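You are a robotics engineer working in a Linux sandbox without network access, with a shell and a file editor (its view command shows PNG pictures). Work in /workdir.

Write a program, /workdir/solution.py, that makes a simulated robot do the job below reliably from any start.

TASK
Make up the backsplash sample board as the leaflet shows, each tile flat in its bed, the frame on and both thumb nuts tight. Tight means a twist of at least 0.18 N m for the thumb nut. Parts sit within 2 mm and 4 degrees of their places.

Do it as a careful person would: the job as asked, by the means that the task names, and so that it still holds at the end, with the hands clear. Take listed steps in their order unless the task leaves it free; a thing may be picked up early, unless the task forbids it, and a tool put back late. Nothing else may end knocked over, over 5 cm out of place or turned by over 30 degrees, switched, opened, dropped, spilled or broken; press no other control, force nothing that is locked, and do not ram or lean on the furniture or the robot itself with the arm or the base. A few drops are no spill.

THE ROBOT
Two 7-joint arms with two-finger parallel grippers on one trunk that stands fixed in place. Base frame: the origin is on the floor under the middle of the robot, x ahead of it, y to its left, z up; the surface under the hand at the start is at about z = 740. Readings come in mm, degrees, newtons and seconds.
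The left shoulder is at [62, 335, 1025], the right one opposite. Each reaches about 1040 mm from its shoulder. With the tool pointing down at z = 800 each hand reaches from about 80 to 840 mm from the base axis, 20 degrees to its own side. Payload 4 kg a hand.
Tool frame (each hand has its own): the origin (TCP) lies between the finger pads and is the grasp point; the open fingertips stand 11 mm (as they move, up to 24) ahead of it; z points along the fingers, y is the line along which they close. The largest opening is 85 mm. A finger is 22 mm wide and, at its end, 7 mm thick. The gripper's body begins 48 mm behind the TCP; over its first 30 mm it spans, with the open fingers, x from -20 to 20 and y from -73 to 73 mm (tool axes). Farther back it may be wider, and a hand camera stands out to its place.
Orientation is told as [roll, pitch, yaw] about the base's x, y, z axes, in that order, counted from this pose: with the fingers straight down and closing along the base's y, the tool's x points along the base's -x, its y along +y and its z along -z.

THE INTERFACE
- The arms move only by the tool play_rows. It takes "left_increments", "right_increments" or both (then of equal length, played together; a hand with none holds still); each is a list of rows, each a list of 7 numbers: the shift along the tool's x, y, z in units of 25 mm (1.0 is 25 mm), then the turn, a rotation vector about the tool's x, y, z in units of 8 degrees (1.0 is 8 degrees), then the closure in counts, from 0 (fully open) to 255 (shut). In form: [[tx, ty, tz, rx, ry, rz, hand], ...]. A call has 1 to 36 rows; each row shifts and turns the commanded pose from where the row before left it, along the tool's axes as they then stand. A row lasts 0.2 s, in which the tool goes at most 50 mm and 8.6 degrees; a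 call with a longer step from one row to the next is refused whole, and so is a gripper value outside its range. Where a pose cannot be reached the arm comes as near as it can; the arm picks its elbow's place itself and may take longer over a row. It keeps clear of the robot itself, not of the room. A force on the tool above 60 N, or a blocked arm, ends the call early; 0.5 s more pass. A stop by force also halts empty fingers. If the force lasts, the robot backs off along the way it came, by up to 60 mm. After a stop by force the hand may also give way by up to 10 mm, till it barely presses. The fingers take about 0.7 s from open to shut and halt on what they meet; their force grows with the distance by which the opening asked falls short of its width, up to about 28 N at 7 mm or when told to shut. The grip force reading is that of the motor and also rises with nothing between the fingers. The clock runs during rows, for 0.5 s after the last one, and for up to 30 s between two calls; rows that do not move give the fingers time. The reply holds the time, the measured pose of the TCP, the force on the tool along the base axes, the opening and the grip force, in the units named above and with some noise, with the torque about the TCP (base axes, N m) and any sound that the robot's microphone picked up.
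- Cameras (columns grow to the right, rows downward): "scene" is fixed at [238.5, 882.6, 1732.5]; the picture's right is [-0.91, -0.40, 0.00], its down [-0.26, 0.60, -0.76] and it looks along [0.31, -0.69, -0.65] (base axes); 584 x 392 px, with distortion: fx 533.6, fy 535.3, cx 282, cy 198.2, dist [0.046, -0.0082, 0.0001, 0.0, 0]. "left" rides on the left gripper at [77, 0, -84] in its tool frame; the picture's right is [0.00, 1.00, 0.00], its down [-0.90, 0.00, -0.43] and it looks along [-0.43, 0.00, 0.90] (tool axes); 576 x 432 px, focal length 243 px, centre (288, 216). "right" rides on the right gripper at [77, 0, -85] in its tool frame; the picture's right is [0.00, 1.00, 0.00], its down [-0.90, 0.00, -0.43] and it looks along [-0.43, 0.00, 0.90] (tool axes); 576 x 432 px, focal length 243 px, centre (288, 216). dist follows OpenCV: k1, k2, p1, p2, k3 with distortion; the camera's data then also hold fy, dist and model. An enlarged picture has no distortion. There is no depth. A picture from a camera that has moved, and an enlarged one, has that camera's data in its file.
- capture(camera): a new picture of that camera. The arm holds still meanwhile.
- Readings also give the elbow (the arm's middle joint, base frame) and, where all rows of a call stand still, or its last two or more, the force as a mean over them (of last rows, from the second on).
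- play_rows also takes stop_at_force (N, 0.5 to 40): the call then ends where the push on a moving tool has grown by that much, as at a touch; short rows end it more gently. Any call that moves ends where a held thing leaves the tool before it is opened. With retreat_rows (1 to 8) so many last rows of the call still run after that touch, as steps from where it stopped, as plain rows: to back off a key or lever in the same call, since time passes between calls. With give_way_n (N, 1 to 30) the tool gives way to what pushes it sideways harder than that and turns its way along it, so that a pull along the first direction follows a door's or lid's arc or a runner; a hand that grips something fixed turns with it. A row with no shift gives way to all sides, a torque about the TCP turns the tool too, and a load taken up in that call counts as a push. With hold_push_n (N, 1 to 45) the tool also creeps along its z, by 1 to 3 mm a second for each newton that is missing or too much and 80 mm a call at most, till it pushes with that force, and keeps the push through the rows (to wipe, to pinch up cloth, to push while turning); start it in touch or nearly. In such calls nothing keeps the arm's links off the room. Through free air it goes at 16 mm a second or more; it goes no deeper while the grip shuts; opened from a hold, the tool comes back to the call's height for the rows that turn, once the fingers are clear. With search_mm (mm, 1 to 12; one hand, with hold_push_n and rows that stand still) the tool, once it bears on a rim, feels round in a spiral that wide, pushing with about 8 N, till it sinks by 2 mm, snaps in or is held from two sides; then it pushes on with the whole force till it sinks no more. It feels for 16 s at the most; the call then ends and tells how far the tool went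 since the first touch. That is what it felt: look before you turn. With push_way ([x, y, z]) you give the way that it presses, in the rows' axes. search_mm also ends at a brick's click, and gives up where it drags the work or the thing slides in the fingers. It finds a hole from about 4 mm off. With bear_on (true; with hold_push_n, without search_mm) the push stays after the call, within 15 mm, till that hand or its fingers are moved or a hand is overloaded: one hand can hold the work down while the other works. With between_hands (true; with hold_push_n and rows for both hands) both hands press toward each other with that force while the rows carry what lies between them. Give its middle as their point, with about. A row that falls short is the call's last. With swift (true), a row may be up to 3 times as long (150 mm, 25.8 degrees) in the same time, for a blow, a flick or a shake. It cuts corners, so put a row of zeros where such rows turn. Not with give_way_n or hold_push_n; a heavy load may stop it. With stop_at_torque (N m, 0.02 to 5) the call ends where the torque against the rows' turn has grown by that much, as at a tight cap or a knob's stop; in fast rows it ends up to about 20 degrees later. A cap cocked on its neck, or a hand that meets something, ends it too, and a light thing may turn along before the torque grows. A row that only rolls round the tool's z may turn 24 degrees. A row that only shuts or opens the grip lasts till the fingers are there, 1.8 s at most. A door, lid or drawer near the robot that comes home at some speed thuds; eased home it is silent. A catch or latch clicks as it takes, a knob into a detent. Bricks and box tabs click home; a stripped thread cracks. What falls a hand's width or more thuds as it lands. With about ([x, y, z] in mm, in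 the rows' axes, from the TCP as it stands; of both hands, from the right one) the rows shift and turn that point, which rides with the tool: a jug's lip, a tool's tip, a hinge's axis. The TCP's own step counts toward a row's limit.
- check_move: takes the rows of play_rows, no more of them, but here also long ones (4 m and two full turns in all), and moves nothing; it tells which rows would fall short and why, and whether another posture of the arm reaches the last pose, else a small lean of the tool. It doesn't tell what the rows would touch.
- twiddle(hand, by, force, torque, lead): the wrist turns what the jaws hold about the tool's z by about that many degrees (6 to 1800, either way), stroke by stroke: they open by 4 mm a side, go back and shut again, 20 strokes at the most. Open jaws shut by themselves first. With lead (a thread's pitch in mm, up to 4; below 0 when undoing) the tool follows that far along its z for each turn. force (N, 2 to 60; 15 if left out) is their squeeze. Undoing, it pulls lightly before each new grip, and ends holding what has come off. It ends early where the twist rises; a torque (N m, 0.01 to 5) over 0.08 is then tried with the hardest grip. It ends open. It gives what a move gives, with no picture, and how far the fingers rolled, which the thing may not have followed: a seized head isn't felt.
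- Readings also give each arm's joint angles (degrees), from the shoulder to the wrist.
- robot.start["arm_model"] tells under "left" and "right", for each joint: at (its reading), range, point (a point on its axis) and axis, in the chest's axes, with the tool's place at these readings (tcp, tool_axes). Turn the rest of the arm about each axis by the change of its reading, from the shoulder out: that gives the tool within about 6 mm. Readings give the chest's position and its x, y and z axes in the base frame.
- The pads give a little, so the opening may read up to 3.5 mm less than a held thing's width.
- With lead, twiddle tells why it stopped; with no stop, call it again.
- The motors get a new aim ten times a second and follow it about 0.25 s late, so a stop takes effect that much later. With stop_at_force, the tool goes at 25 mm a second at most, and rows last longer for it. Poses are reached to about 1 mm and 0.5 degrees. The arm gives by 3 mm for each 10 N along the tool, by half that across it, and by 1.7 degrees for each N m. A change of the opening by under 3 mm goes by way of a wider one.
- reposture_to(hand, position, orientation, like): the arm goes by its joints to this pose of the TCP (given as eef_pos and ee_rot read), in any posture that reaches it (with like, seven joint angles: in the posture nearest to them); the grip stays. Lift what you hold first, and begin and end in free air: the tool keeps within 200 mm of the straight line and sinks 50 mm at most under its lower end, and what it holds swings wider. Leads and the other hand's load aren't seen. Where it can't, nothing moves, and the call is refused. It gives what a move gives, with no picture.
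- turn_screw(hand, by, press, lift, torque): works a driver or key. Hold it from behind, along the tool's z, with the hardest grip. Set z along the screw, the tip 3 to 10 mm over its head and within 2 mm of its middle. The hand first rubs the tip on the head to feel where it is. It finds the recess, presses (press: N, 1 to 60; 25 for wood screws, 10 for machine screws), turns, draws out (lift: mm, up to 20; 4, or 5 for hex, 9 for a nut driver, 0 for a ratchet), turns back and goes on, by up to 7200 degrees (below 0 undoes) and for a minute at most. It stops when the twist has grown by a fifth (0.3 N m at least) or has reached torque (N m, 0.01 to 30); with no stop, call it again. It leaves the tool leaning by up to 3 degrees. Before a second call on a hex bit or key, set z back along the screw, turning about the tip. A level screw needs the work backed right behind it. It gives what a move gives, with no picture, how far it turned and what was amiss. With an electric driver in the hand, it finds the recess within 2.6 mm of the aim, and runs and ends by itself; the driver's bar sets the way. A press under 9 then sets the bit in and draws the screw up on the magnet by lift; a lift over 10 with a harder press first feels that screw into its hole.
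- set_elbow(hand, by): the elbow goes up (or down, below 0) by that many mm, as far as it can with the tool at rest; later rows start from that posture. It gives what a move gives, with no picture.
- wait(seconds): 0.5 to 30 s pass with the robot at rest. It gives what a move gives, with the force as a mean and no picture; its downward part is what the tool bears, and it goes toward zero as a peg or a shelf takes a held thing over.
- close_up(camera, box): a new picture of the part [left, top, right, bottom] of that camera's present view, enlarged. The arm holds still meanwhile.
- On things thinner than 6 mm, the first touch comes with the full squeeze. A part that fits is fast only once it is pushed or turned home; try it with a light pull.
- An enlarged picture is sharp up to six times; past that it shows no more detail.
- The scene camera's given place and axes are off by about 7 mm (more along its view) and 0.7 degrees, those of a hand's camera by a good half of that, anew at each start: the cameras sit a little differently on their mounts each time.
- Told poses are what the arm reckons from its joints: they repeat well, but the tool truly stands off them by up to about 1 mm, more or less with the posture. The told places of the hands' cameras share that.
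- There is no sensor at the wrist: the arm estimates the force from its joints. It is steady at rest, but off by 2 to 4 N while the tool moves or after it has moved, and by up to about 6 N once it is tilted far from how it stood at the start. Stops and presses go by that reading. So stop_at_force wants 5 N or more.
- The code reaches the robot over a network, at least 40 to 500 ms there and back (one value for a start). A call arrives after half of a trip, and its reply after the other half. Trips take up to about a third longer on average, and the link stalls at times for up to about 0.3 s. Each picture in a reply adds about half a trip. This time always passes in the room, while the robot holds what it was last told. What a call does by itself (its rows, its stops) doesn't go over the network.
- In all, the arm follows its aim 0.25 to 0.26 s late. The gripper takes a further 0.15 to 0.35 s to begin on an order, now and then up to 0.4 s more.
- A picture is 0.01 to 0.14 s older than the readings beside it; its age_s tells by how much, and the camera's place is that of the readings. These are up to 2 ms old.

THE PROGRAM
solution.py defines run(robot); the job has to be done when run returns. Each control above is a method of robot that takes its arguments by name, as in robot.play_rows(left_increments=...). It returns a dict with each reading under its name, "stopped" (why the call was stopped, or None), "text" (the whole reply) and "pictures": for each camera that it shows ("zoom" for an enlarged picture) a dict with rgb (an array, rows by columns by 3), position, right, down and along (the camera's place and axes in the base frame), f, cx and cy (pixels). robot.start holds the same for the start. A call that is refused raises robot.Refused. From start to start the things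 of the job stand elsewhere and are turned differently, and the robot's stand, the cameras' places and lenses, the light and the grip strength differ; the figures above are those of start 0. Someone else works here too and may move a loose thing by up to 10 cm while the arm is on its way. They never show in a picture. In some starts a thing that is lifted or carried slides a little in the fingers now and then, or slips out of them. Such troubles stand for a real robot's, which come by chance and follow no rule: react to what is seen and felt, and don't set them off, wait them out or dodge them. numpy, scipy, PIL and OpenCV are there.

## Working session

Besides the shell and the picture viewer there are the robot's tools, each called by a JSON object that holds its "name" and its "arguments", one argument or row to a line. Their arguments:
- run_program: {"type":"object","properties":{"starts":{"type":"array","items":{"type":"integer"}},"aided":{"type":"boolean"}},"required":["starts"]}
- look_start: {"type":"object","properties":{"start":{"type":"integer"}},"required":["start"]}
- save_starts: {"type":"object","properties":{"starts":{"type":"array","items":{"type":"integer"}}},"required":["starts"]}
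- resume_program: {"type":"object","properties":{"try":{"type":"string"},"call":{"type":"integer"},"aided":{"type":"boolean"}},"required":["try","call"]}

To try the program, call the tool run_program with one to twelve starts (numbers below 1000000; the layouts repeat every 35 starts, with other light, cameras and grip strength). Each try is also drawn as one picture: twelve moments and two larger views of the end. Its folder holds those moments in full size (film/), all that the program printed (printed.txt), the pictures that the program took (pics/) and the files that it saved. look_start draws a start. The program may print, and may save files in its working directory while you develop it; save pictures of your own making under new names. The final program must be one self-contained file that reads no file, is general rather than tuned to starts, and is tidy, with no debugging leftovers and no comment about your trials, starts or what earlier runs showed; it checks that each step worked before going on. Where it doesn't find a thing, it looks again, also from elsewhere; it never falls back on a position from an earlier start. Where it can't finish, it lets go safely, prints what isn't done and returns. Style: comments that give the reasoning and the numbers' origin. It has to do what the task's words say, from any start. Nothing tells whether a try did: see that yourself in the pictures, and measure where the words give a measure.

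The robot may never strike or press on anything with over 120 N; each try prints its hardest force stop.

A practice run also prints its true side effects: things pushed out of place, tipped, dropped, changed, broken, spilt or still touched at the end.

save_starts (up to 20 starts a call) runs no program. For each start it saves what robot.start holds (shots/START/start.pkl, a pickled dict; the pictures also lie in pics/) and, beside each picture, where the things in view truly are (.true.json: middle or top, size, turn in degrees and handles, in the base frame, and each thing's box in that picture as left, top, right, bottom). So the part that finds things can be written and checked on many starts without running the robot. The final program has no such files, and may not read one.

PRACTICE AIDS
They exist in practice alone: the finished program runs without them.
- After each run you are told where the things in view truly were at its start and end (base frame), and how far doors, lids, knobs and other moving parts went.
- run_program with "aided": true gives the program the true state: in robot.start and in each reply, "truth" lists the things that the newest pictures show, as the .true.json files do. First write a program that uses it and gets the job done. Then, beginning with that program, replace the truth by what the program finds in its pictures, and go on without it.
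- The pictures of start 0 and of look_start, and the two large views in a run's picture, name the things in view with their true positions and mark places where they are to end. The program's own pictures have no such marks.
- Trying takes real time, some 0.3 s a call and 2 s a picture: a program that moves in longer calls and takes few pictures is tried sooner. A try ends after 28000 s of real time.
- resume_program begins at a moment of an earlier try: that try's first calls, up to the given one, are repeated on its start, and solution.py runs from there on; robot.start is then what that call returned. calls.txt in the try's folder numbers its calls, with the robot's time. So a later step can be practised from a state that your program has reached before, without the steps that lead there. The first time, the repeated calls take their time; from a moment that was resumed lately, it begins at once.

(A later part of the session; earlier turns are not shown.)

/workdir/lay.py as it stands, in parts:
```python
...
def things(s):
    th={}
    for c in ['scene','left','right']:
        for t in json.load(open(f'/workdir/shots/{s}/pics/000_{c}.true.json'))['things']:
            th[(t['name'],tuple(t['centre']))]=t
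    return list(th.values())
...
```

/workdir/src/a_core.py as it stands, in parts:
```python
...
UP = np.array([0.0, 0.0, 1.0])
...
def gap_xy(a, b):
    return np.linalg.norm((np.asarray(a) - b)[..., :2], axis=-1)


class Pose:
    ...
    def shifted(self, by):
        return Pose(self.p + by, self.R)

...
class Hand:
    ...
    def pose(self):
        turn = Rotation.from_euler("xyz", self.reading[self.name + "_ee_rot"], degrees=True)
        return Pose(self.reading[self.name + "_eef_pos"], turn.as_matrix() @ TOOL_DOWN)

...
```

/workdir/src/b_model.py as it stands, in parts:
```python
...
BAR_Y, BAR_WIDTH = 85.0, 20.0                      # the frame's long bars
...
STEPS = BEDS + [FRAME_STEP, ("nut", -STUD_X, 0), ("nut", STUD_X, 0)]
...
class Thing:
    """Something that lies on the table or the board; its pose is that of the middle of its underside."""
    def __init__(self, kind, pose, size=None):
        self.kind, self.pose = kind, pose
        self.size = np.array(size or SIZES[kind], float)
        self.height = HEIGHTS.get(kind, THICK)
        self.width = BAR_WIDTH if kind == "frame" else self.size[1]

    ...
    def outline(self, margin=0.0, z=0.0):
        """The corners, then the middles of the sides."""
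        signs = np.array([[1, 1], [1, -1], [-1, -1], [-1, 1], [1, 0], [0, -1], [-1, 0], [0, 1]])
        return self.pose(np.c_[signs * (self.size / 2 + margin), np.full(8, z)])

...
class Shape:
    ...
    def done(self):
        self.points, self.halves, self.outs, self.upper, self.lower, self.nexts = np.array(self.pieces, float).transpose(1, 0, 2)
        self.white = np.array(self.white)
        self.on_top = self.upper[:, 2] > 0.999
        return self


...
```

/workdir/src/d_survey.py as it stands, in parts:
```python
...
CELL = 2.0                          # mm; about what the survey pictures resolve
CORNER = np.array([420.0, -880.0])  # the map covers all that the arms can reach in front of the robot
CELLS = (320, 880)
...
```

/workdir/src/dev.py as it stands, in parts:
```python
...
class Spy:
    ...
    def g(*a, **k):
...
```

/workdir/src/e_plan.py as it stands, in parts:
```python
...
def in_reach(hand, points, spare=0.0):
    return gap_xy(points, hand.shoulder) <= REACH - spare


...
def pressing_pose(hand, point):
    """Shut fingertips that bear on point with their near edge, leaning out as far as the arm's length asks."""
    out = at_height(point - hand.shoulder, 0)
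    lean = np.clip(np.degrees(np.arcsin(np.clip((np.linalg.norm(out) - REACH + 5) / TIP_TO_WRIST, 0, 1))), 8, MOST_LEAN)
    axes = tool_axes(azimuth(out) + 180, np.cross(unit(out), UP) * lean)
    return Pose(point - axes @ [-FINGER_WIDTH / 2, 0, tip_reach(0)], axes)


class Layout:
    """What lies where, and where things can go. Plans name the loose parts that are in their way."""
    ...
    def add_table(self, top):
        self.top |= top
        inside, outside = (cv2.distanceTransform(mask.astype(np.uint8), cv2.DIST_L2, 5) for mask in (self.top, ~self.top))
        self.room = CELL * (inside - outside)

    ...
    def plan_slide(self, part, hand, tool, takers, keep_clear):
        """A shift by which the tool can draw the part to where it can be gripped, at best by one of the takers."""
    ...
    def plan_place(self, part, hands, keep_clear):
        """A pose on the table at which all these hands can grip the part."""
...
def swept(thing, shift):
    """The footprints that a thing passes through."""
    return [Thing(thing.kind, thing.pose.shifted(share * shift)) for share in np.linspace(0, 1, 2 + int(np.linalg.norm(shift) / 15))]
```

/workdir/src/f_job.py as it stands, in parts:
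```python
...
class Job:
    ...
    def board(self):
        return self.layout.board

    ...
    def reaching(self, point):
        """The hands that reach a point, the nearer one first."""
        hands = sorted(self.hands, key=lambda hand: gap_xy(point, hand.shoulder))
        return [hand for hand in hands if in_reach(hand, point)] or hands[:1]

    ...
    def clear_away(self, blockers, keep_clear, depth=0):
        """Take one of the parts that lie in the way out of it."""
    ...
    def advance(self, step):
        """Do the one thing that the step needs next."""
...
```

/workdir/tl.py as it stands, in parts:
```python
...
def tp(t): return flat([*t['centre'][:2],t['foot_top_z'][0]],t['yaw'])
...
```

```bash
    # ------------------------------------------------------------ bringing the board within reach

    def needs(self):
        """What the hands must reach for the steps ahead. The studs wait until the table has emptied."""
        ahead = [step for step in STEPS if step not in self.done]
        if FRAME_STEP in self.done:
            return [([home_of(step).p], self.hands) for step in ahead]
        frames = [part for part in self.layout.parts if part.kind == "frame"]
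        return ([([home_of(step).p], self.hands) for step in ahead if step in BEDS]
                + [([grip.p for grip in grips_on("frame")], self.reaching(frame.pose.p)[:1]) for frame in frames])

    def pull_board(self, shift):
        """Slide the board by the frame if that is on, by a bearer while the beds are empty, or else by a stud."""
        if FRAME_STEP in self.done:
            grips, width, tips, most = grips_on("frame"), BAR_WIDTH, BEARER + 1.5, 120
        elif self.done:
            # The board swivels about a stud, so it goes only a short way before the next look.
            grips, width, tips, most = [flat([x, 0, 0], 90) for x in (STUD_X, -STUD_X)], 6, BEARER + 2, 30
        else:
            grips, width, tips, most = [flat([x, y, 0], 90) for x in (STUD_X, -STUD_X) for y in (0, 35, -35)], 26, RIB + 0.8, 80
        shift = shift * min(1.0, most / np.linalg.norm(shift))

        def cost(choice):
            """A pull in line with the middle, and from ahead of it, turns the board least."""
            hand, grip = choice
            point, lever = self.board.pose(grip.p), self.board.pose.R @ grip.p
            return (abs(np.cross(lever, unit(shift))[2]) - 0.3 * lever @ unit(shift)
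                    + 1000 * (not in_reach(hand, point)) + 1000 * (not in_reach(hand, point + shift)))

        hand, grip = min(((hand, grip) for hand in self.hands for grip in grips), key=cost)
        if cost((hand, grip)) > 500:
            raise Trouble("the board cannot be reached")

        def tool():
            place = self.board.pose @ grip
            return Pose(at_height(place.p, TABLE + tips + tip_reach(width)), tool_axes(wrist_yaws(place.yaw)[0]))

        self.travel(hand, tool().at(TRAVEL), opening=width + 2 * SPARE + 2)
        self.measure_board(hand, [hand.look()], 10)
        goal = tool()
        hand.go(goal.raised(12), step=15)
        if hand.feel(goal.p[2]):
            hand.go(hand.aim.raised(0.8))
        self.close_on(hand, "board", width)
        stopped = hand.play(hand.waypoints(hand.aim, hand.aim.shifted(shift), 5))
        hand.aim = hand.pose
        self.release(hand)
        if stopped:
            raise Trouble(f"the {hand.name} arm {stopped}")
        self.survey()

    # ------------------------------------------------------------ the leaflet's steps

    def hover(self, hand, step, heights):
        """Bring the load over its place, looking at both from each of these heights above it.

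        Load and board are measured from the same camera pose, so that errors of the arm and the camera cancel.
        """
        self.carry(hand, self.home(step))
        for spread, height in zip((8, 2), heights):
            hand.go(self.tool_for(hand, self.home(step).raised(height)), step=10)
            load = Thing(hand.load.kind, hand.pose @ hand.held)
            views = [hand.look()] + ([hand.look(load.outline(14, load.height))] if load.kind != "frame" else [])
            self.measure_load(hand, views[-1])
            self.measure_board(hand, views, spread)
        return self.tool_for(hand, self.home(step))

    def lay_tile(self, hand, step):
        goal = self.hover(hand, step, (CARRY - TABLE - FLOOR, THICK + 3))
        # The joints are too narrow for a finger: the tips stay just above the neighbours and the tile drops home.
        tips = min(goal([x, 0, tip_reach(hand.opening)])[2] for x in (-FINGER_WIDTH / 2, FINGER_WIDTH / 2))
        goal = goal.raised(max(0.0, self.home(step).p[2] + THICK + 0.5 - tips))
        hand.go(goal, step=3)
        hand.settle(goal, 0.15, 8)
        self.release(hand)

    def press(self, hand, point, yaw):
        """Touch a point with the shut fingertips; returns the height at which they bear."""
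        tool = Pose(point + UP * tip_reach(0), tool_axes(yaw))
        hand.closure = SHUT
        hand.go(tool.raised(30), tool.raised(6), step=15)
        hand.feel(tool.p[2] - 7, expected=tool.p[2] + 1.5)
        return hand.tips

    def check_tile(self, step):
        """Look at the tile and press on it; if it rides on a rib, rub it about until it drops in."""
        kind, shape = step[0], SHAPES[step[0]]
        hands = self.reaching(self.home(step).p)
        hand = self.working if self.working in hands else hands[0]
        yaw = min(wrist_yaws(self.board.pose.yaw), key=lambda yaw: abs(yaw - yaw_and_lean(hand.aim.R)[0]))
        for attempt in range(4):
            stand = Pose(self.home(step).p + UP * 80, tool_axes(yaw))
            if hand is self.working and gap_xy(hand.aim.p, stand.p) < 15:
                hand.closure = counts(60)
                hand.go(stand, step=25)
            else:
                self.travel(hand, stand, opening=60)
            views = [hand.look(), hand.look(Thing(kind, self.home(step)).outline(14, THICK))]
            self.measure_board(hand, views, 6, part_blocks(kind, self.home(step), 2))
            home = self.home(step)
            seated = locate(views[1:], home, shape, (0.8, 0.8, 0.5, 0.3, 0.3, 0.8))
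            free = locate(views[1:], home.raised(2), shape, (7, 7, 5, 12, 7, 7))
            looks_seated = seated.support > 0.6 and seated.count > 0.85 * free.count
            if not looks_seated and free.support < 0.55:
                raise Trouble(f"the {kind} is not at its bed")
            tile = home if looks_seated else free.pose
            rise = self.press(hand, tile([0, 0, THICK]), yaw + wrap(tile.yaw - yaw, 180)) - (TABLE + FLOOR + THICK)
            if rise < -3:
                raise Trouble(f"the {kind}'s bed is empty")
            # On a rib its middle stands at least 2 mm high.
            if rise < (1.5 if looks_seated else 0.7):
                return hand.go(hand.aim.raised(40), step=20)
            middle = hand.aim.shifted(at_height(home.p - tile.p, 0))
            middle = Pose(middle.p, rot_z(wrap(home.yaw - tile.yaw, 180)) @ middle.R)
            # The arm lags 1 to 2 mm behind its aim against the friction, so the spiral is wider than the play.
            spiral = [Pose(middle.p + heading(36 * k) * min(0.15 * k, 2.5 + 0.5 * attempt), rot_z(1.5 * np.sin(0.9 * k)) @ middle.R)
                      for k in range(28)]
            hand.play((hand.waypoints(hand.aim, middle, 1.5, 2, ease=False) + spiral + [middle])[:36], hold_push_n=7)
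            hand.aim = hand.pose
            hand.go(hand.aim.raised(20), step=10)
        raise Trouble(f"the {kind} does not go down in its bed")

    def frame_grip(self, frame, hand):
        """A grip and tool yaw with which the hand can both pick up the frame and put it on."""
        for grip in self.layout.free_grips(frame, hand):
            for yaw in wrist_yaws(frame.pose.yaw):
                for turn in (0, 180):
                    place = self.home(FRAME_STEP) @ flat([0, 0, 0], turn)
                    if in_reach(hand, place(grip.p)) and abs(wrap(yaw + place.yaw - frame.pose.yaw - 180)) <= WINDOW:
                        return grip, yaw
        return None

    def put_frame(self, hand, step):
        for _ in range(3):
            goal = self.hover(hand, step, (CARRY - TABLE - BEARER, STUD - BEARER + 6))
            hand.go(goal.raised(STUD - BEARER + 2), step=4)
            hand.settle(goal.raised(STUD - BEARER + 2), 0.2, 6)
            hand.feel(goal.p[2] - 2)
            self.check_grip(hand, "frame", BAR_WIDTH)
            self.measure_load(hand, hand.look())
            # Once both holes are past the studs' pointed ends, the frame can only slide down them.
            holes = (hand.pose @ hand.held)([[STUD_X, 0, 0], [-STUD_X, 0, 0]])
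            if holes[:, 2].max() < TABLE + STUD - 6:
                return self.release(hand)
        raise Trouble("the frame does not go on the studs")

    def check_frame(self, step):
        """See that the frame lies on its bearers, and press it down where it stands up."""
        for _ in range(4):
            hand = self.working or self.reaching(self.board.pose.p)[0]
            self.travel(hand, self.over(hand, self.board.pose.p, TABLE + 170, 180), opening=85)
            view = hand.look()
            self.measure_board(hand, [view], 8, part_blocks("frame", self.home(step), 3))
            fit = locate([view], self.home(step).raised(4), SHAPES["frame"], (4, 4, 10, 8, 5, 2))
            off = self.home(step).offset_to(fit.pose)
            if fit.support < 0.5 or np.abs(off[[0, 1, 5]]).max() > 2.5:
                raise Trouble("the frame is not on the studs")
            spots = fit.pose([[x, y, HEIGHTS["frame"]] for x in (-100, 0, 100) for y in (BAR_Y, -BAR_Y)])
            rises = spots[:, 2] - self.home(step).p[2] - HEIGHTS["frame"]
            if rises.max() < 2.5:
                return
            reached = [any(in_reach(hand, spot) for hand in self.hands) for spot in spots]
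            spot = spots[np.where(reached, rises, -np.inf).argmax()]
            hand = self.reaching(spot)[0]
            self.travel(hand, Pose(at_height(spot, TRAVEL), tool_axes(180)), opening=0)
            self.press(hand, spot, 180)
            hand.feel(TABLE + BEARER + HEIGHTS["frame"] + tip_reach(0) - 3)
        raise Trouble("the frame does not go down on its bearers")

    def put_nut(self, hand, step):
        self.tight = False
        tip = STUD - home_of(step).p[2]
        for _ in range(3):
            goal = self.hover(hand, step, (tip + 12, tip + 5)).raised(tip)
            hand.go(goal.raised(2), step=4)
            hand.settle(goal.raised(2), 0.25, 6)
            hand.feel(goal.p[2] - 12, step=1)
            # On the stud's pointed end the nut sinks some 4 mm before the thread stops it.
            if hand.pose.p[2] > goal.p[2] - 2:
                hand.play([hand.aim] * 3, hold_push_n=8, search_mm=3)
                hand.aim = hand.pose
            self.check_grip(hand, "nut", hand.load.width)
            if hand.pose.p[2] < goal.p[2] - 2:
                hand.load = None
                return self.screw(hand)
        raise Trouble("the nut does not go on the stud")

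    def screw(self, hand):
        """Run the nut in the jaws down: some 7 turns, of which a call makes up to 3."""
        for _ in range(6):
            hand.reading = self.robot.twiddle(hand=hand.name, by=1800, force=15, torque=TIGHT, lead=PITCH)
            stopped = hand.reading["stopped"]
            if stopped:
                self.tight = "rose to the torque" in stopped
                break
        hand.aim, hand.closure = hand.pose, counts(40)
        hand.go(hand.aim.raised(45), step=12)

    def check_nut(self, step):
        """A nut is done when it has taken the twist and is seen to lie on the frame; a cocked one stops higher."""
        hand = self.reaching(self.home(step).p)[0]
        hand = self.working if self.working in self.reaching(self.home(step).p) else hand
        for _ in range(3):
            self.travel(hand, Pose(self.home(step).p + UP * 70, tool_axes(180)), opening=40)
            nut = Thing("nut", self.home(step))
            views = [hand.look(), hand.look(np.r_[nut.outline(12), nut.outline(12, 26)])]
            self.measure_board(hand, views[:1], 8, part_blocks("nut", self.home(step).raised(5), 6))
            fit = locate(views[1:], self.home(step).raised(4), SHAPES["nut"], (1, 1, 8, 4, 4, 0))
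            if fit.support < 0.5:
                raise Trouble("the nut is not on the stud")
            rise = fit.pose.p[2] - self.home(step).p[2]
            if self.tight and rise < 2:
                return
            goal = Pose(self.home(step).p + UP * (max(rise, 0) + nut.height - GRIP_DEPTHS["nut"] + tip_reach(26)), tool_axes(180))
            hand.go(goal.raised(12), step=15)
            hand.settle(goal.raised(12))
            hand.feel(goal.p[2])
            if self.tight:
                hand.reading = self.robot.twiddle(hand=hand.name, by=-360, force=25, lead=-PITCH)
            self.screw(hand)
        raise Trouble("the nut does not run down")

    # ------------------------------------------------------------ the loop

    def advance(self, step):
        """Do the one thing that the step needs next."""
        kind, layout = step[0], self.layout
        put, check = {"frame": (self.put_frame, self.check_frame), "nut": (self.put_nut, self.check_nut)}.get(
            kind, (self.lay_tile, self.check_tile))
        if self.set_down == step and self.check_due:
            self.check_due = False
            check(step)
            self.done.append(step)
            layout.parts = [part for part in layout.parts if part.kind != kind or gap_xy(part.pose.p, self.home(step).p) > 20]
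            return
        self.check_due = True
        strays = [part for part in layout.parts if not part.on_table and part.kind != kind]
        if strays:
            return self.clear_away(strays, [])
        shift, blockers = layout.plan_board(self.needs())
        if blockers:
            return self.clear_away(blockers, swept(self.board, shift))
        if shift is not None:
            return self.pull_board(shift)
        parts = [part for part in layout.parts if part.kind == kind]
        if not parts:
            raise Trouble(f"no {kind} is in sight")
        if kind == "frame":
            part, hand = parts[0], self.reaching(parts[0].pose.p)[0]
            grip = self.frame_grip(part, hand)
            if not grip:
                return self.drag(part, [hand], [])
        else:
            takers = self.reaching(self.home(step).p)
            # Of like parts, one that has dropped on the board comes first, then the one that is easiest to get.
            part = min(parts, key=lambda part: (part.on_table, not self.able(part), not set(self.able(part)) & set(takers),
                                                gap_xy(part.pose.p, self.board.pose.p)))
            able = self.able(part)
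            if not able:
                return self.drag(part, takers, [])
            if not set(able) & set(takers):
                return self.relocate(part, able + takers, [])
            hand = next(hand for hand in takers if hand in able)
            grip = (min(layout.free_grips(part, hand), key=lambda grip: abs(wrap((part.pose @ grip).yaw, 180))),)
        self.pick(hand, part, *grip)
        self.set_down = None
        put(hand, step)
        self.set_down = step

    def let_go(self):
        """Put what is held back where it came from, and lift the hand off the work."""
        hand = self.working
        if hand is None:
            return
        hand.aim = hand.pose
        try:
            if hand.load:
                self.check_grip(hand, hand.load.kind, hand.load.width)
                try:
                    self.lower(hand, hand.load.pose)
                except self.failures:
                    hand.feel(TABLE + tip_reach(hand.opening))
        except self.failures:
            pass
        self.release(hand)

    def run(self):
        troubles, surveyed = [], False
        for hand in self.hands:
            self.park(hand)
        for _ in range(MOST_ACTIONS):
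            ahead = [step for step in STEPS if step not in self.done]
            if not ahead or len(troubles) >= MOST_TROUBLES:
                break
            try:
                if not surveyed:
                    self.survey()
                    surveyed = True
                self.advance(ahead[0])
            except self.failures as trouble:
                print(f"Working on the {name_of(ahead[0])}: {trouble}. Looking again.")
                troubles.append(trouble)
                surveyed = False
                self.let_go()
        if self.working:
            self.park(self.working)
        ahead = [name_of(step) for step in STEPS if step not in self.done]
        print("Not done: " + "; ".join(ahead) if ahead else "The board is made up: ten tiles, the frame, both nuts tight.")


def run(robot):
    Job(robot).run()
EOF
python3 - <<'EOF'
s=open('/workdir/src/c_edges.py').read()
a=s.index('def calibrate')
s=s[:a]+'''def fit_mount(views, board, blocks):
    """The camera's true place on the hand, and the board's, from views of the ribs at several turns."""
    mount = MOUNT
    for spread in ((16, 16, 16, 1.2, 1.2, 3), (2.5, 2.5, 3, 0.6, 0.6, 0.8)):
        marks = []
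        for view in views:
            view.camera = view.tool @ mount
            fit = locate([view], board, GRID, spread, blocks)
            if fit.support > 0.5:
                marks += [(p, *p.peaks(0.6)) for p in profiles([view], fit.pose, GRID, 0.6, blocks)]
        if len(marks) < 2:
            break

        def misses(q):
            pose, fixed = board.nudged(np.r_[q[:2], 0, 0, 0, q[2]]), MOUNT.nudged(q[3:])
            # The last terms hold the mount to the errors that the robot's data allow it.
            return np.concatenate([((p.shift(pose, p.view.tool @ fixed) - offset) * weight / p.scale)[weight > 0]
                                   for p, offset, weight in marks] + [q[3:] / [4, 4, 6, 0.4, 0.4, 0.4] * 2])

        q = least_squares(misses, np.zeros(9), loss="soft_l1", f_scale=0.5).x
        mount, board, miss = MOUNT.nudged(q[3:]), board.nudged(np.r_[q[:2], 0, 0, 0, q[2]]), np.median(np.abs(misses(q)))
    if len(marks) < len(views) or miss > 0.6:
        raise Trouble("the views of the board do not agree")
    return mount, board
'''
open('/workdir/src/c_edges.py','w').write(s)
EOF
cat > src/dev.py <<'EOF'


# ======== development only: logging wrappers
import pickle, time, traceback, functools
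LOG = open('log.txt', 'w')
np.set_printoptions(suppress=True, linewidth=220)
DEV = dict(t=0, call=0, n=0, job=None, truth=None, ctx=[], views=[])
def log(*a): print(f"[{DEV['call']} {DEV['t']:.0f}s]" + ' ' * len(DEV['ctx']), *a, file=LOG, flush=True)
def P(p): return f'{np.round(p.p,1).tolist()} y{p.yaw:.1f} t{p.tilt:.1f}'
def show(x):
    if isinstance(x, Hand): return x.name
    if isinstance(x, Thing): return f'{x.kind}@{np.round(x.pose.p).astype(int).tolist()}/{x.pose.yaw:.0f}'
    if isinstance(x, Pose): return P(x)
    if isinstance(x, View): return f'v{x.n}'
    if isinstance(x, Block): return 'b'
    if isinstance(x, np.ndarray): return str(np.round(x, 1).tolist())
    if isinstance(x, (list, tuple)): return '[' + ','.join(show(v) for v in x[:4]) + ('..' if len(x) > 4 else '') + ']'
    if isinstance(x, float): return f'{x:.2f}'
    return str(x)
class Spy:
    def __init__(s, r): s.r = r; s.Refused = r.Refused; s.start = r.start
    def __getattr__(s, k):
        def f(**kw):
            out = getattr(s.r, k)(**kw); DEV['call'] += 1; DEV['t'] = out.get('time', DEV['t'])
            if 'truth' in out and k in ('capture', 'close_up'): DEV['truth'] = out['truth']
            extra = [l for l in out['text'].split('\n') if not l.startswith(('left_', 'right_', 'chest', 'time', 'stopped in', 'left joints', 'right joints'))] if k in ('play_rows', 'twiddle') else []
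            if k == 'twiddle' or extra or (out.get('stopped') and 'changed by as much' not in out['stopped']):
                h = DEV['job'].working; n = h.name if h else 'left'
                log('!', k, out[n + '_eef_pos'], out[n + '_opening'], (out.get('stopped') or '')[:150], ' | '.join(extra)[:250])
            return out
        return f
def trace(cls, name, after=None):
    f = getattr(cls, name)
    def g(*a, **k):
        if after is None: log('>', name, *[show(x) for x in a[1:]])
        DEV['ctx'].append(name)
        try: r = f(*a, **k)
        except Trouble as t:
            if not hasattr(t, 'said'): t.said = 1; log('TROUBLE', t)
            raise
        finally: DEV['ctx'].pop()
        if after: after(r, *a)
        return r
    setattr(cls, name, g)
for n in 'survey pick relocate drag pull_board lay_tile check_tile put_frame check_frame put_nut check_nut screw let_go'.split(): trace(Job, n)
trace(Job, 'survey', lambda r, j: log('found', show(j.board), *[show(p) for p in j.layout.parts]))
trace(Job, 'calibrate', lambda r, j, h: log('mount', h.name, np.round(MOUNT.offset_to(h.mount), 2), P(j.board.pose)))
trace(Job, 'press', lambda r, j, h, *a: log('press', round(r - 764, 2)))
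trace(Job, 'pick', lambda r, j, h, p, *a: log('picked ground', round(p.pose.p[2] - 740, 2), 'o', h.opening, 'held', np.round(h.held.p, 2), 'j', h.reading[h.name + '_joint angles']))
trace(Hand, 'settle', lambda r, h, goal, *a: a and a[0] < .3 and log('settled', np.round(goal.offset_to(h.pose), 2)))
trace(Hand, 'feel', lambda r, h, lowest, *a: DEV['ctx'][-1] in ('put_frame', 'put_nut', 'drag', 'pull_board', 'relocate') and log('feel', r, round(h.pose.p[2] - lowest, 1)))
_look = Hand.look
def look(h, *a):
    v = _look(h, *a); v.n = DEV['n']; DEV['n'] += 1; j = DEV['job']; T = lambda p: p and (p.p, p.R)
    d = dict(tag='/'.join(DEV['ctx']), hand=h.name, rgb=v.rgb, f=v.f, centre=v.centre, tool=T(v.tool), camera=T(v.camera), opening=v.opening, truth=DEV['truth'],
             board=T(j.board and j.board.pose), done=list(j.done), load=h.load and h.load.kind, held=T(h.held), call=DEV['call'])
    d['rgb'] = cv2.imencode('.png', d['rgb'])[1]
    pickle.dump(d, open('views.pk', 'ab'))
    return v
Hand.look = look
_locate = locate
def locate(views, pose, shape, spread, blocks=(), held=False):
    f = _locate(views, pose, shape, spread, blocks, held)
    name = [k for k, s in SHAPES.items() if s is shape] or ['board']
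    if 'calibrate' not in DEV['ctx']:
        log('fit', name[0], 'H' if held else '', show(views), spread[0], np.round(pose.offset_to(f.pose), 2), f's{f.support:.2f} w{f.sides:.2f} n{f.count}', np.round(f.sigma[[0, 1, 2, 5]], 2))
    return f
def note_truth(r, j, step):
    if DEV['truth']:
        h = j.home(step).p; t = min([t for t in DEV['truth'] if 'board' not in t['name'] and ('frame' in t['name']) == (step[0] == 'frame')], key=lambda t: gap_xy(t['centre'], h))
        log('TRUTH', step, t['foot_top_z'], t['tilt'], np.round(np.array(t['centre'][:2]) - h[:2], 1))
for n in ('check_tile', 'check_frame', 'check_nut'): trace(Job, n, note_truth)
def run(robot):
    DEV['job'] = job = Job(Spy(robot)); t0 = time.process_time()
    try: job.run()
    except Exception: log(traceback.format_exc()); print('CRASH', traceback.format_exc()[-400:])
    log('END cpu', round(time.process_time() - t0))
EOF
cat > build.sh <<'EOF'
#!/bin/bash
cd /workdir
if [ "$1" = final ]; then cat src/[a-z]_*.py > solution.py; else cat src/[a-z]_*.py src/dev.py $1 > solution.py; fi
python3 -m pyflakes solution.py 2>/dev/null | head; python3 -c "import ast;ast.parse(open('solution.py').read())"
EOF
chmod +x build.sh; ./build.sh; wc -l solution.py
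```

```text
1616 solution.py
```

```bash
cd /workdir && wc -l src/*.py && cat > t9.py <<'EOF'
from tl import *
import lay
class FakeHand:
    def __init__(s,n): s.name=n;s.side=1 if n=='left' else -1;s.shoulder=np.array([62,335*s.side,1025.]);s.load=None
def kind_of(t,seen):
    n=t['name'];l=t['size'][0]
    if 'trav' in n: return 'travertine'
    for k in('frame','nut','board','slate','marble'):
        if k in n: return k
    if 'glass' in n: return {40:'short black',64:'medium amber'}.get(l) or ('long amber' if 'long amber' not in seen else 'long black')
class Mock(Job):
    def __init__(s,T,rng):
        s.left,s.right=s.hands=[FakeHand('left'),FakeHand('right')];s.layout=Layout();s.done=[];s.set_down=None;s.check_due=False;s.doubts=[];s.acts=[];s.moved=np.zeros(3)
        ks=[]
        for t in T:
            k=kind_of(t,ks);ks.append(k)
            if k=='board': s.layout.board=Thing(k,tp(t))
            elif k: s.layout.parts.append(Thing(k,tp(t).shifted(np.r_[rng.normal(0,1.2,2),0])))
        need=[st[0] for st in STEPS]
        for p in s.layout.parts: need.remove(p.kind)
        s.missing=need
        pts=np.concatenate([t.outline(-12) for t in s.layout.parts+[s.board]])
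        X,Y=(CORNER+CELL*np.stack(np.indices(CELLS),-1)).transpose(2,0,1)
        front=546 if pts[:,0].min()>545 else 496
        s.layout.add_table((X>front)&(Y>pts[:,1].min())&(Y<pts[:,1].max())&~((X>s.board.outline()[:,0].max()+25)&(X>815)&(abs(Y-s.board.pose.p[1])<200)))
    def pick(s,h,p,g,yaw=None): assert in_reach(h,p.pose(g.p),-1); s.layout.parts.remove(p); s.acts.append(h.name[0].upper())
    def relocate(s,part,hands,kc,depth=0):
        place,b=s.layout.plan_place(part,hands,kc)
        if b: return s.clear_away(b,kc+[Thing(part.kind,place,part.size+20)],depth+1)
        s.acts.append(('h' if len(hands)>1 else 'e')); part.pose=place
    def drag(s,part,takers,kc,depth=0):
        hand=s.reaching(part.pose.p)[0]
        spots = part.pose([[0, BAR_Y, 0], [0, -BAR_Y, 0], [108, 0, 0], [-108, 0, 0]] if part.kind == "frame" else [[0, 0, 0]])
        sh,b=s.layout.plan_slide(part,hand,pressing_pose(hand, spots[gap_xy(spots, hand.shoulder).argmin()] + UP * part.height),takers,kc)
        if b: return s.clear_away(b,kc+swept(part,sh),depth+1)
        s.acts.append(f'd({part.kind[:2]}{np.linalg.norm(sh):.0f})'); part.pose=part.pose.shifted(sh)
    def pull_board(s,sh): s.acts.append(f'B{sh[:2].astype(int).tolist()}'); s.board.pose=s.board.pose.shifted(sh); s.moved+=sh
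    lay_tile=put_frame=put_nut=lambda s,h,st:None
    check_tile=check_frame=check_nut=lambda s,st:None
for n in range(35):
    t0=time.time();m=Mock(lay.things(n),np.random.default_rng(n+int(sys.argv[1])))
    try:
        for i in range(100):
            ahead=[st for st in STEPS if st not in m.done]
            if not ahead: break
            if ahead[0][0] in m.missing and not [p for p in m.layout.parts if p.kind==ahead[0][0]] and m.set_down!=ahead[0]: m.done.append(ahead[0]);m.acts.append('-');continue
            m.advance(ahead[0])
        else: m.acts.append('LOOP')
    except Trouble as t: m.acts.append(f'TROUBLE {t}')
    print(n,''.join(m.acts),round(np.linalg.norm(m.moved)),f'{time.time()-t0:.1f}s')
EOF
sed -i 's/self.size = np.array(size or SIZES\[kind\], float)/self.size = np.array(SIZES[kind] if size is None else size, float)/' src/b_model.py; python3 t9.py 0
```

```text
  281 src/a_core.py
  171 src/b_model.py
  160 src/c_edges.py
  165 src/d_survey.py
   77 src/dev.py
  160 src/e_plan.py
  602 src/f_job.py
 1616 total
0 RRRRRRRRd(tr30)Rd(tr151)RLLd(nu153)hR 0 0.1s
1 eB[-48, 0]RRd(sl76)RRRRRRRd(tr170)RLLhR 48 0.2s
2 eB[-56, -8]Rd(tr40)RRRRRRRd(tr170)Rd(tr201)RLLhR 57 0.2s
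3 eeB[-80, -16]TROUBLE there is no room to put the travertine down 82 0.3s
4 B[-24, -16]TROUBLE there is no room to put the travertine down 29 0.1s
5 eTROUBLE there is no room to draw the nut nearer 0 0.2s
6 eeB[-24, -56]RRd(sl64)Rd(sh70)RRRRRRd(tr102)RLTROUBLE there is no room to bring the board within reach 61 0.3s
7 B[-32, -8]eehLRhLRRd(ma20)hLRRRd(tr120)RLL- 33 0.3s
8 eeB[-40, 0]LLLed(sh85)hLLhLLd(me149)LhLd(tr41)hLLLL 40 0.4s
9 B[-40, -8]TROUBLE there is no room to put the travertine down 41 0.1s
10 eB[-64, -16]TROUBLE there is no room to put the travertine down 66 0.2s
11 eB[-40, -8]TROUBLE there is no room to put the travertine down 41 0.1s
12 eeB[-48, -8]eehLRhLLRhLRRd(tr61)Rd(tr72)RLLL 49 0.5s
13 B[-64, 16]TROUBLE there is no room to put the travertine down 66 0.1s
14 TROUBLE there is no room to draw the frame nearer 0 0.0s
15 eB[-88, 0]eehLRhLRRhLd(tr70)d(lo94)RRRRLLL 88 0.4s
16 eB[-24, -8]RRRRRRRRRd(tr139)RLLd(nu42)hR 25 0.2s
17 B[-24, 16]hLhLhLd(tr50)d(sh180)LLhLhLLhLd(tr36)RLLL 29 0.3s
18 eB[-64, 0]TROUBLE there is no room to put the travertine down 64 0.1s
19 B[-16, 16]hLhLRd(sh100)hLhLd(ma60)RhLLRd(tr143)LLTROUBLE there is no room to bring the board within reach 23 0.3s
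20 B[-24, 56]hLd(tr41)hLhLLLhLhLLd(tr184)hLd(tr143)hLLLL 61 0.3s
21 B[-16, -16]RRd(sl170)RRRRRRRd(tr92)RLTROUBLE there is no room to bring the board within reach 23 0.1s
22 eeB[-32, -128]RRRd(tr71)d(sh228)RRRed(lo67)RRRd(tr200)RLTROUBLE there is no room to bring the board within reach 132 0.4s
23 eB[-32, -24]TROUBLE there is no room to put the travertine down 40 0.1s
24 eB[-32, -16]TROUBLE there is no room to put the travertine down 36 0.1s
25 eeB[-64, 0]TROUBLE there is no room to put the travertine down 64 0.2s
26 Rd(tr136)RRd(sh255)RRRRRd(tr22)Rd(tr182)RLhRhR 0 0.1s
27 B[-24, 8]ehLRLd(sh175)LLhLhLhLd(tr117)Ld(tr224)LLTROUBLE there is no room to bring the board within reach 25 0.3s
28 eB[-24, 0]RRRRRRRRd(tr92)Rd(tr110)RLLd(nu120)hR 24 0.2s
29 eeB[-48, 0]TROUBLE there is no room to put the travertine down 48 0.3s
30 eeB[-56, -16]Rd(tr40)RRRRRRRd(tr150)Rd(tr72)RLLhR 58 0.3s
31 eeB[-64, 32]ehLhLLLLhLhLLd(tr152)Ld(tr120)RLLd(nu89)L 72 0.5s
32 eB[-16, 16]ehLhLhLLLhLd(lo226)LLd(tr61)hLd(tr42)RLLL 23 0.4s
33 B[-48, 24]eehLRhLTROUBLE there is no room to draw the short black nearer 54 0.4s
34 eeB[-72, -8]Rd(tr157)RRRRRRRd(tr136)Rd(tr130)RLhRd(nu36)hR 72 0.3s
```

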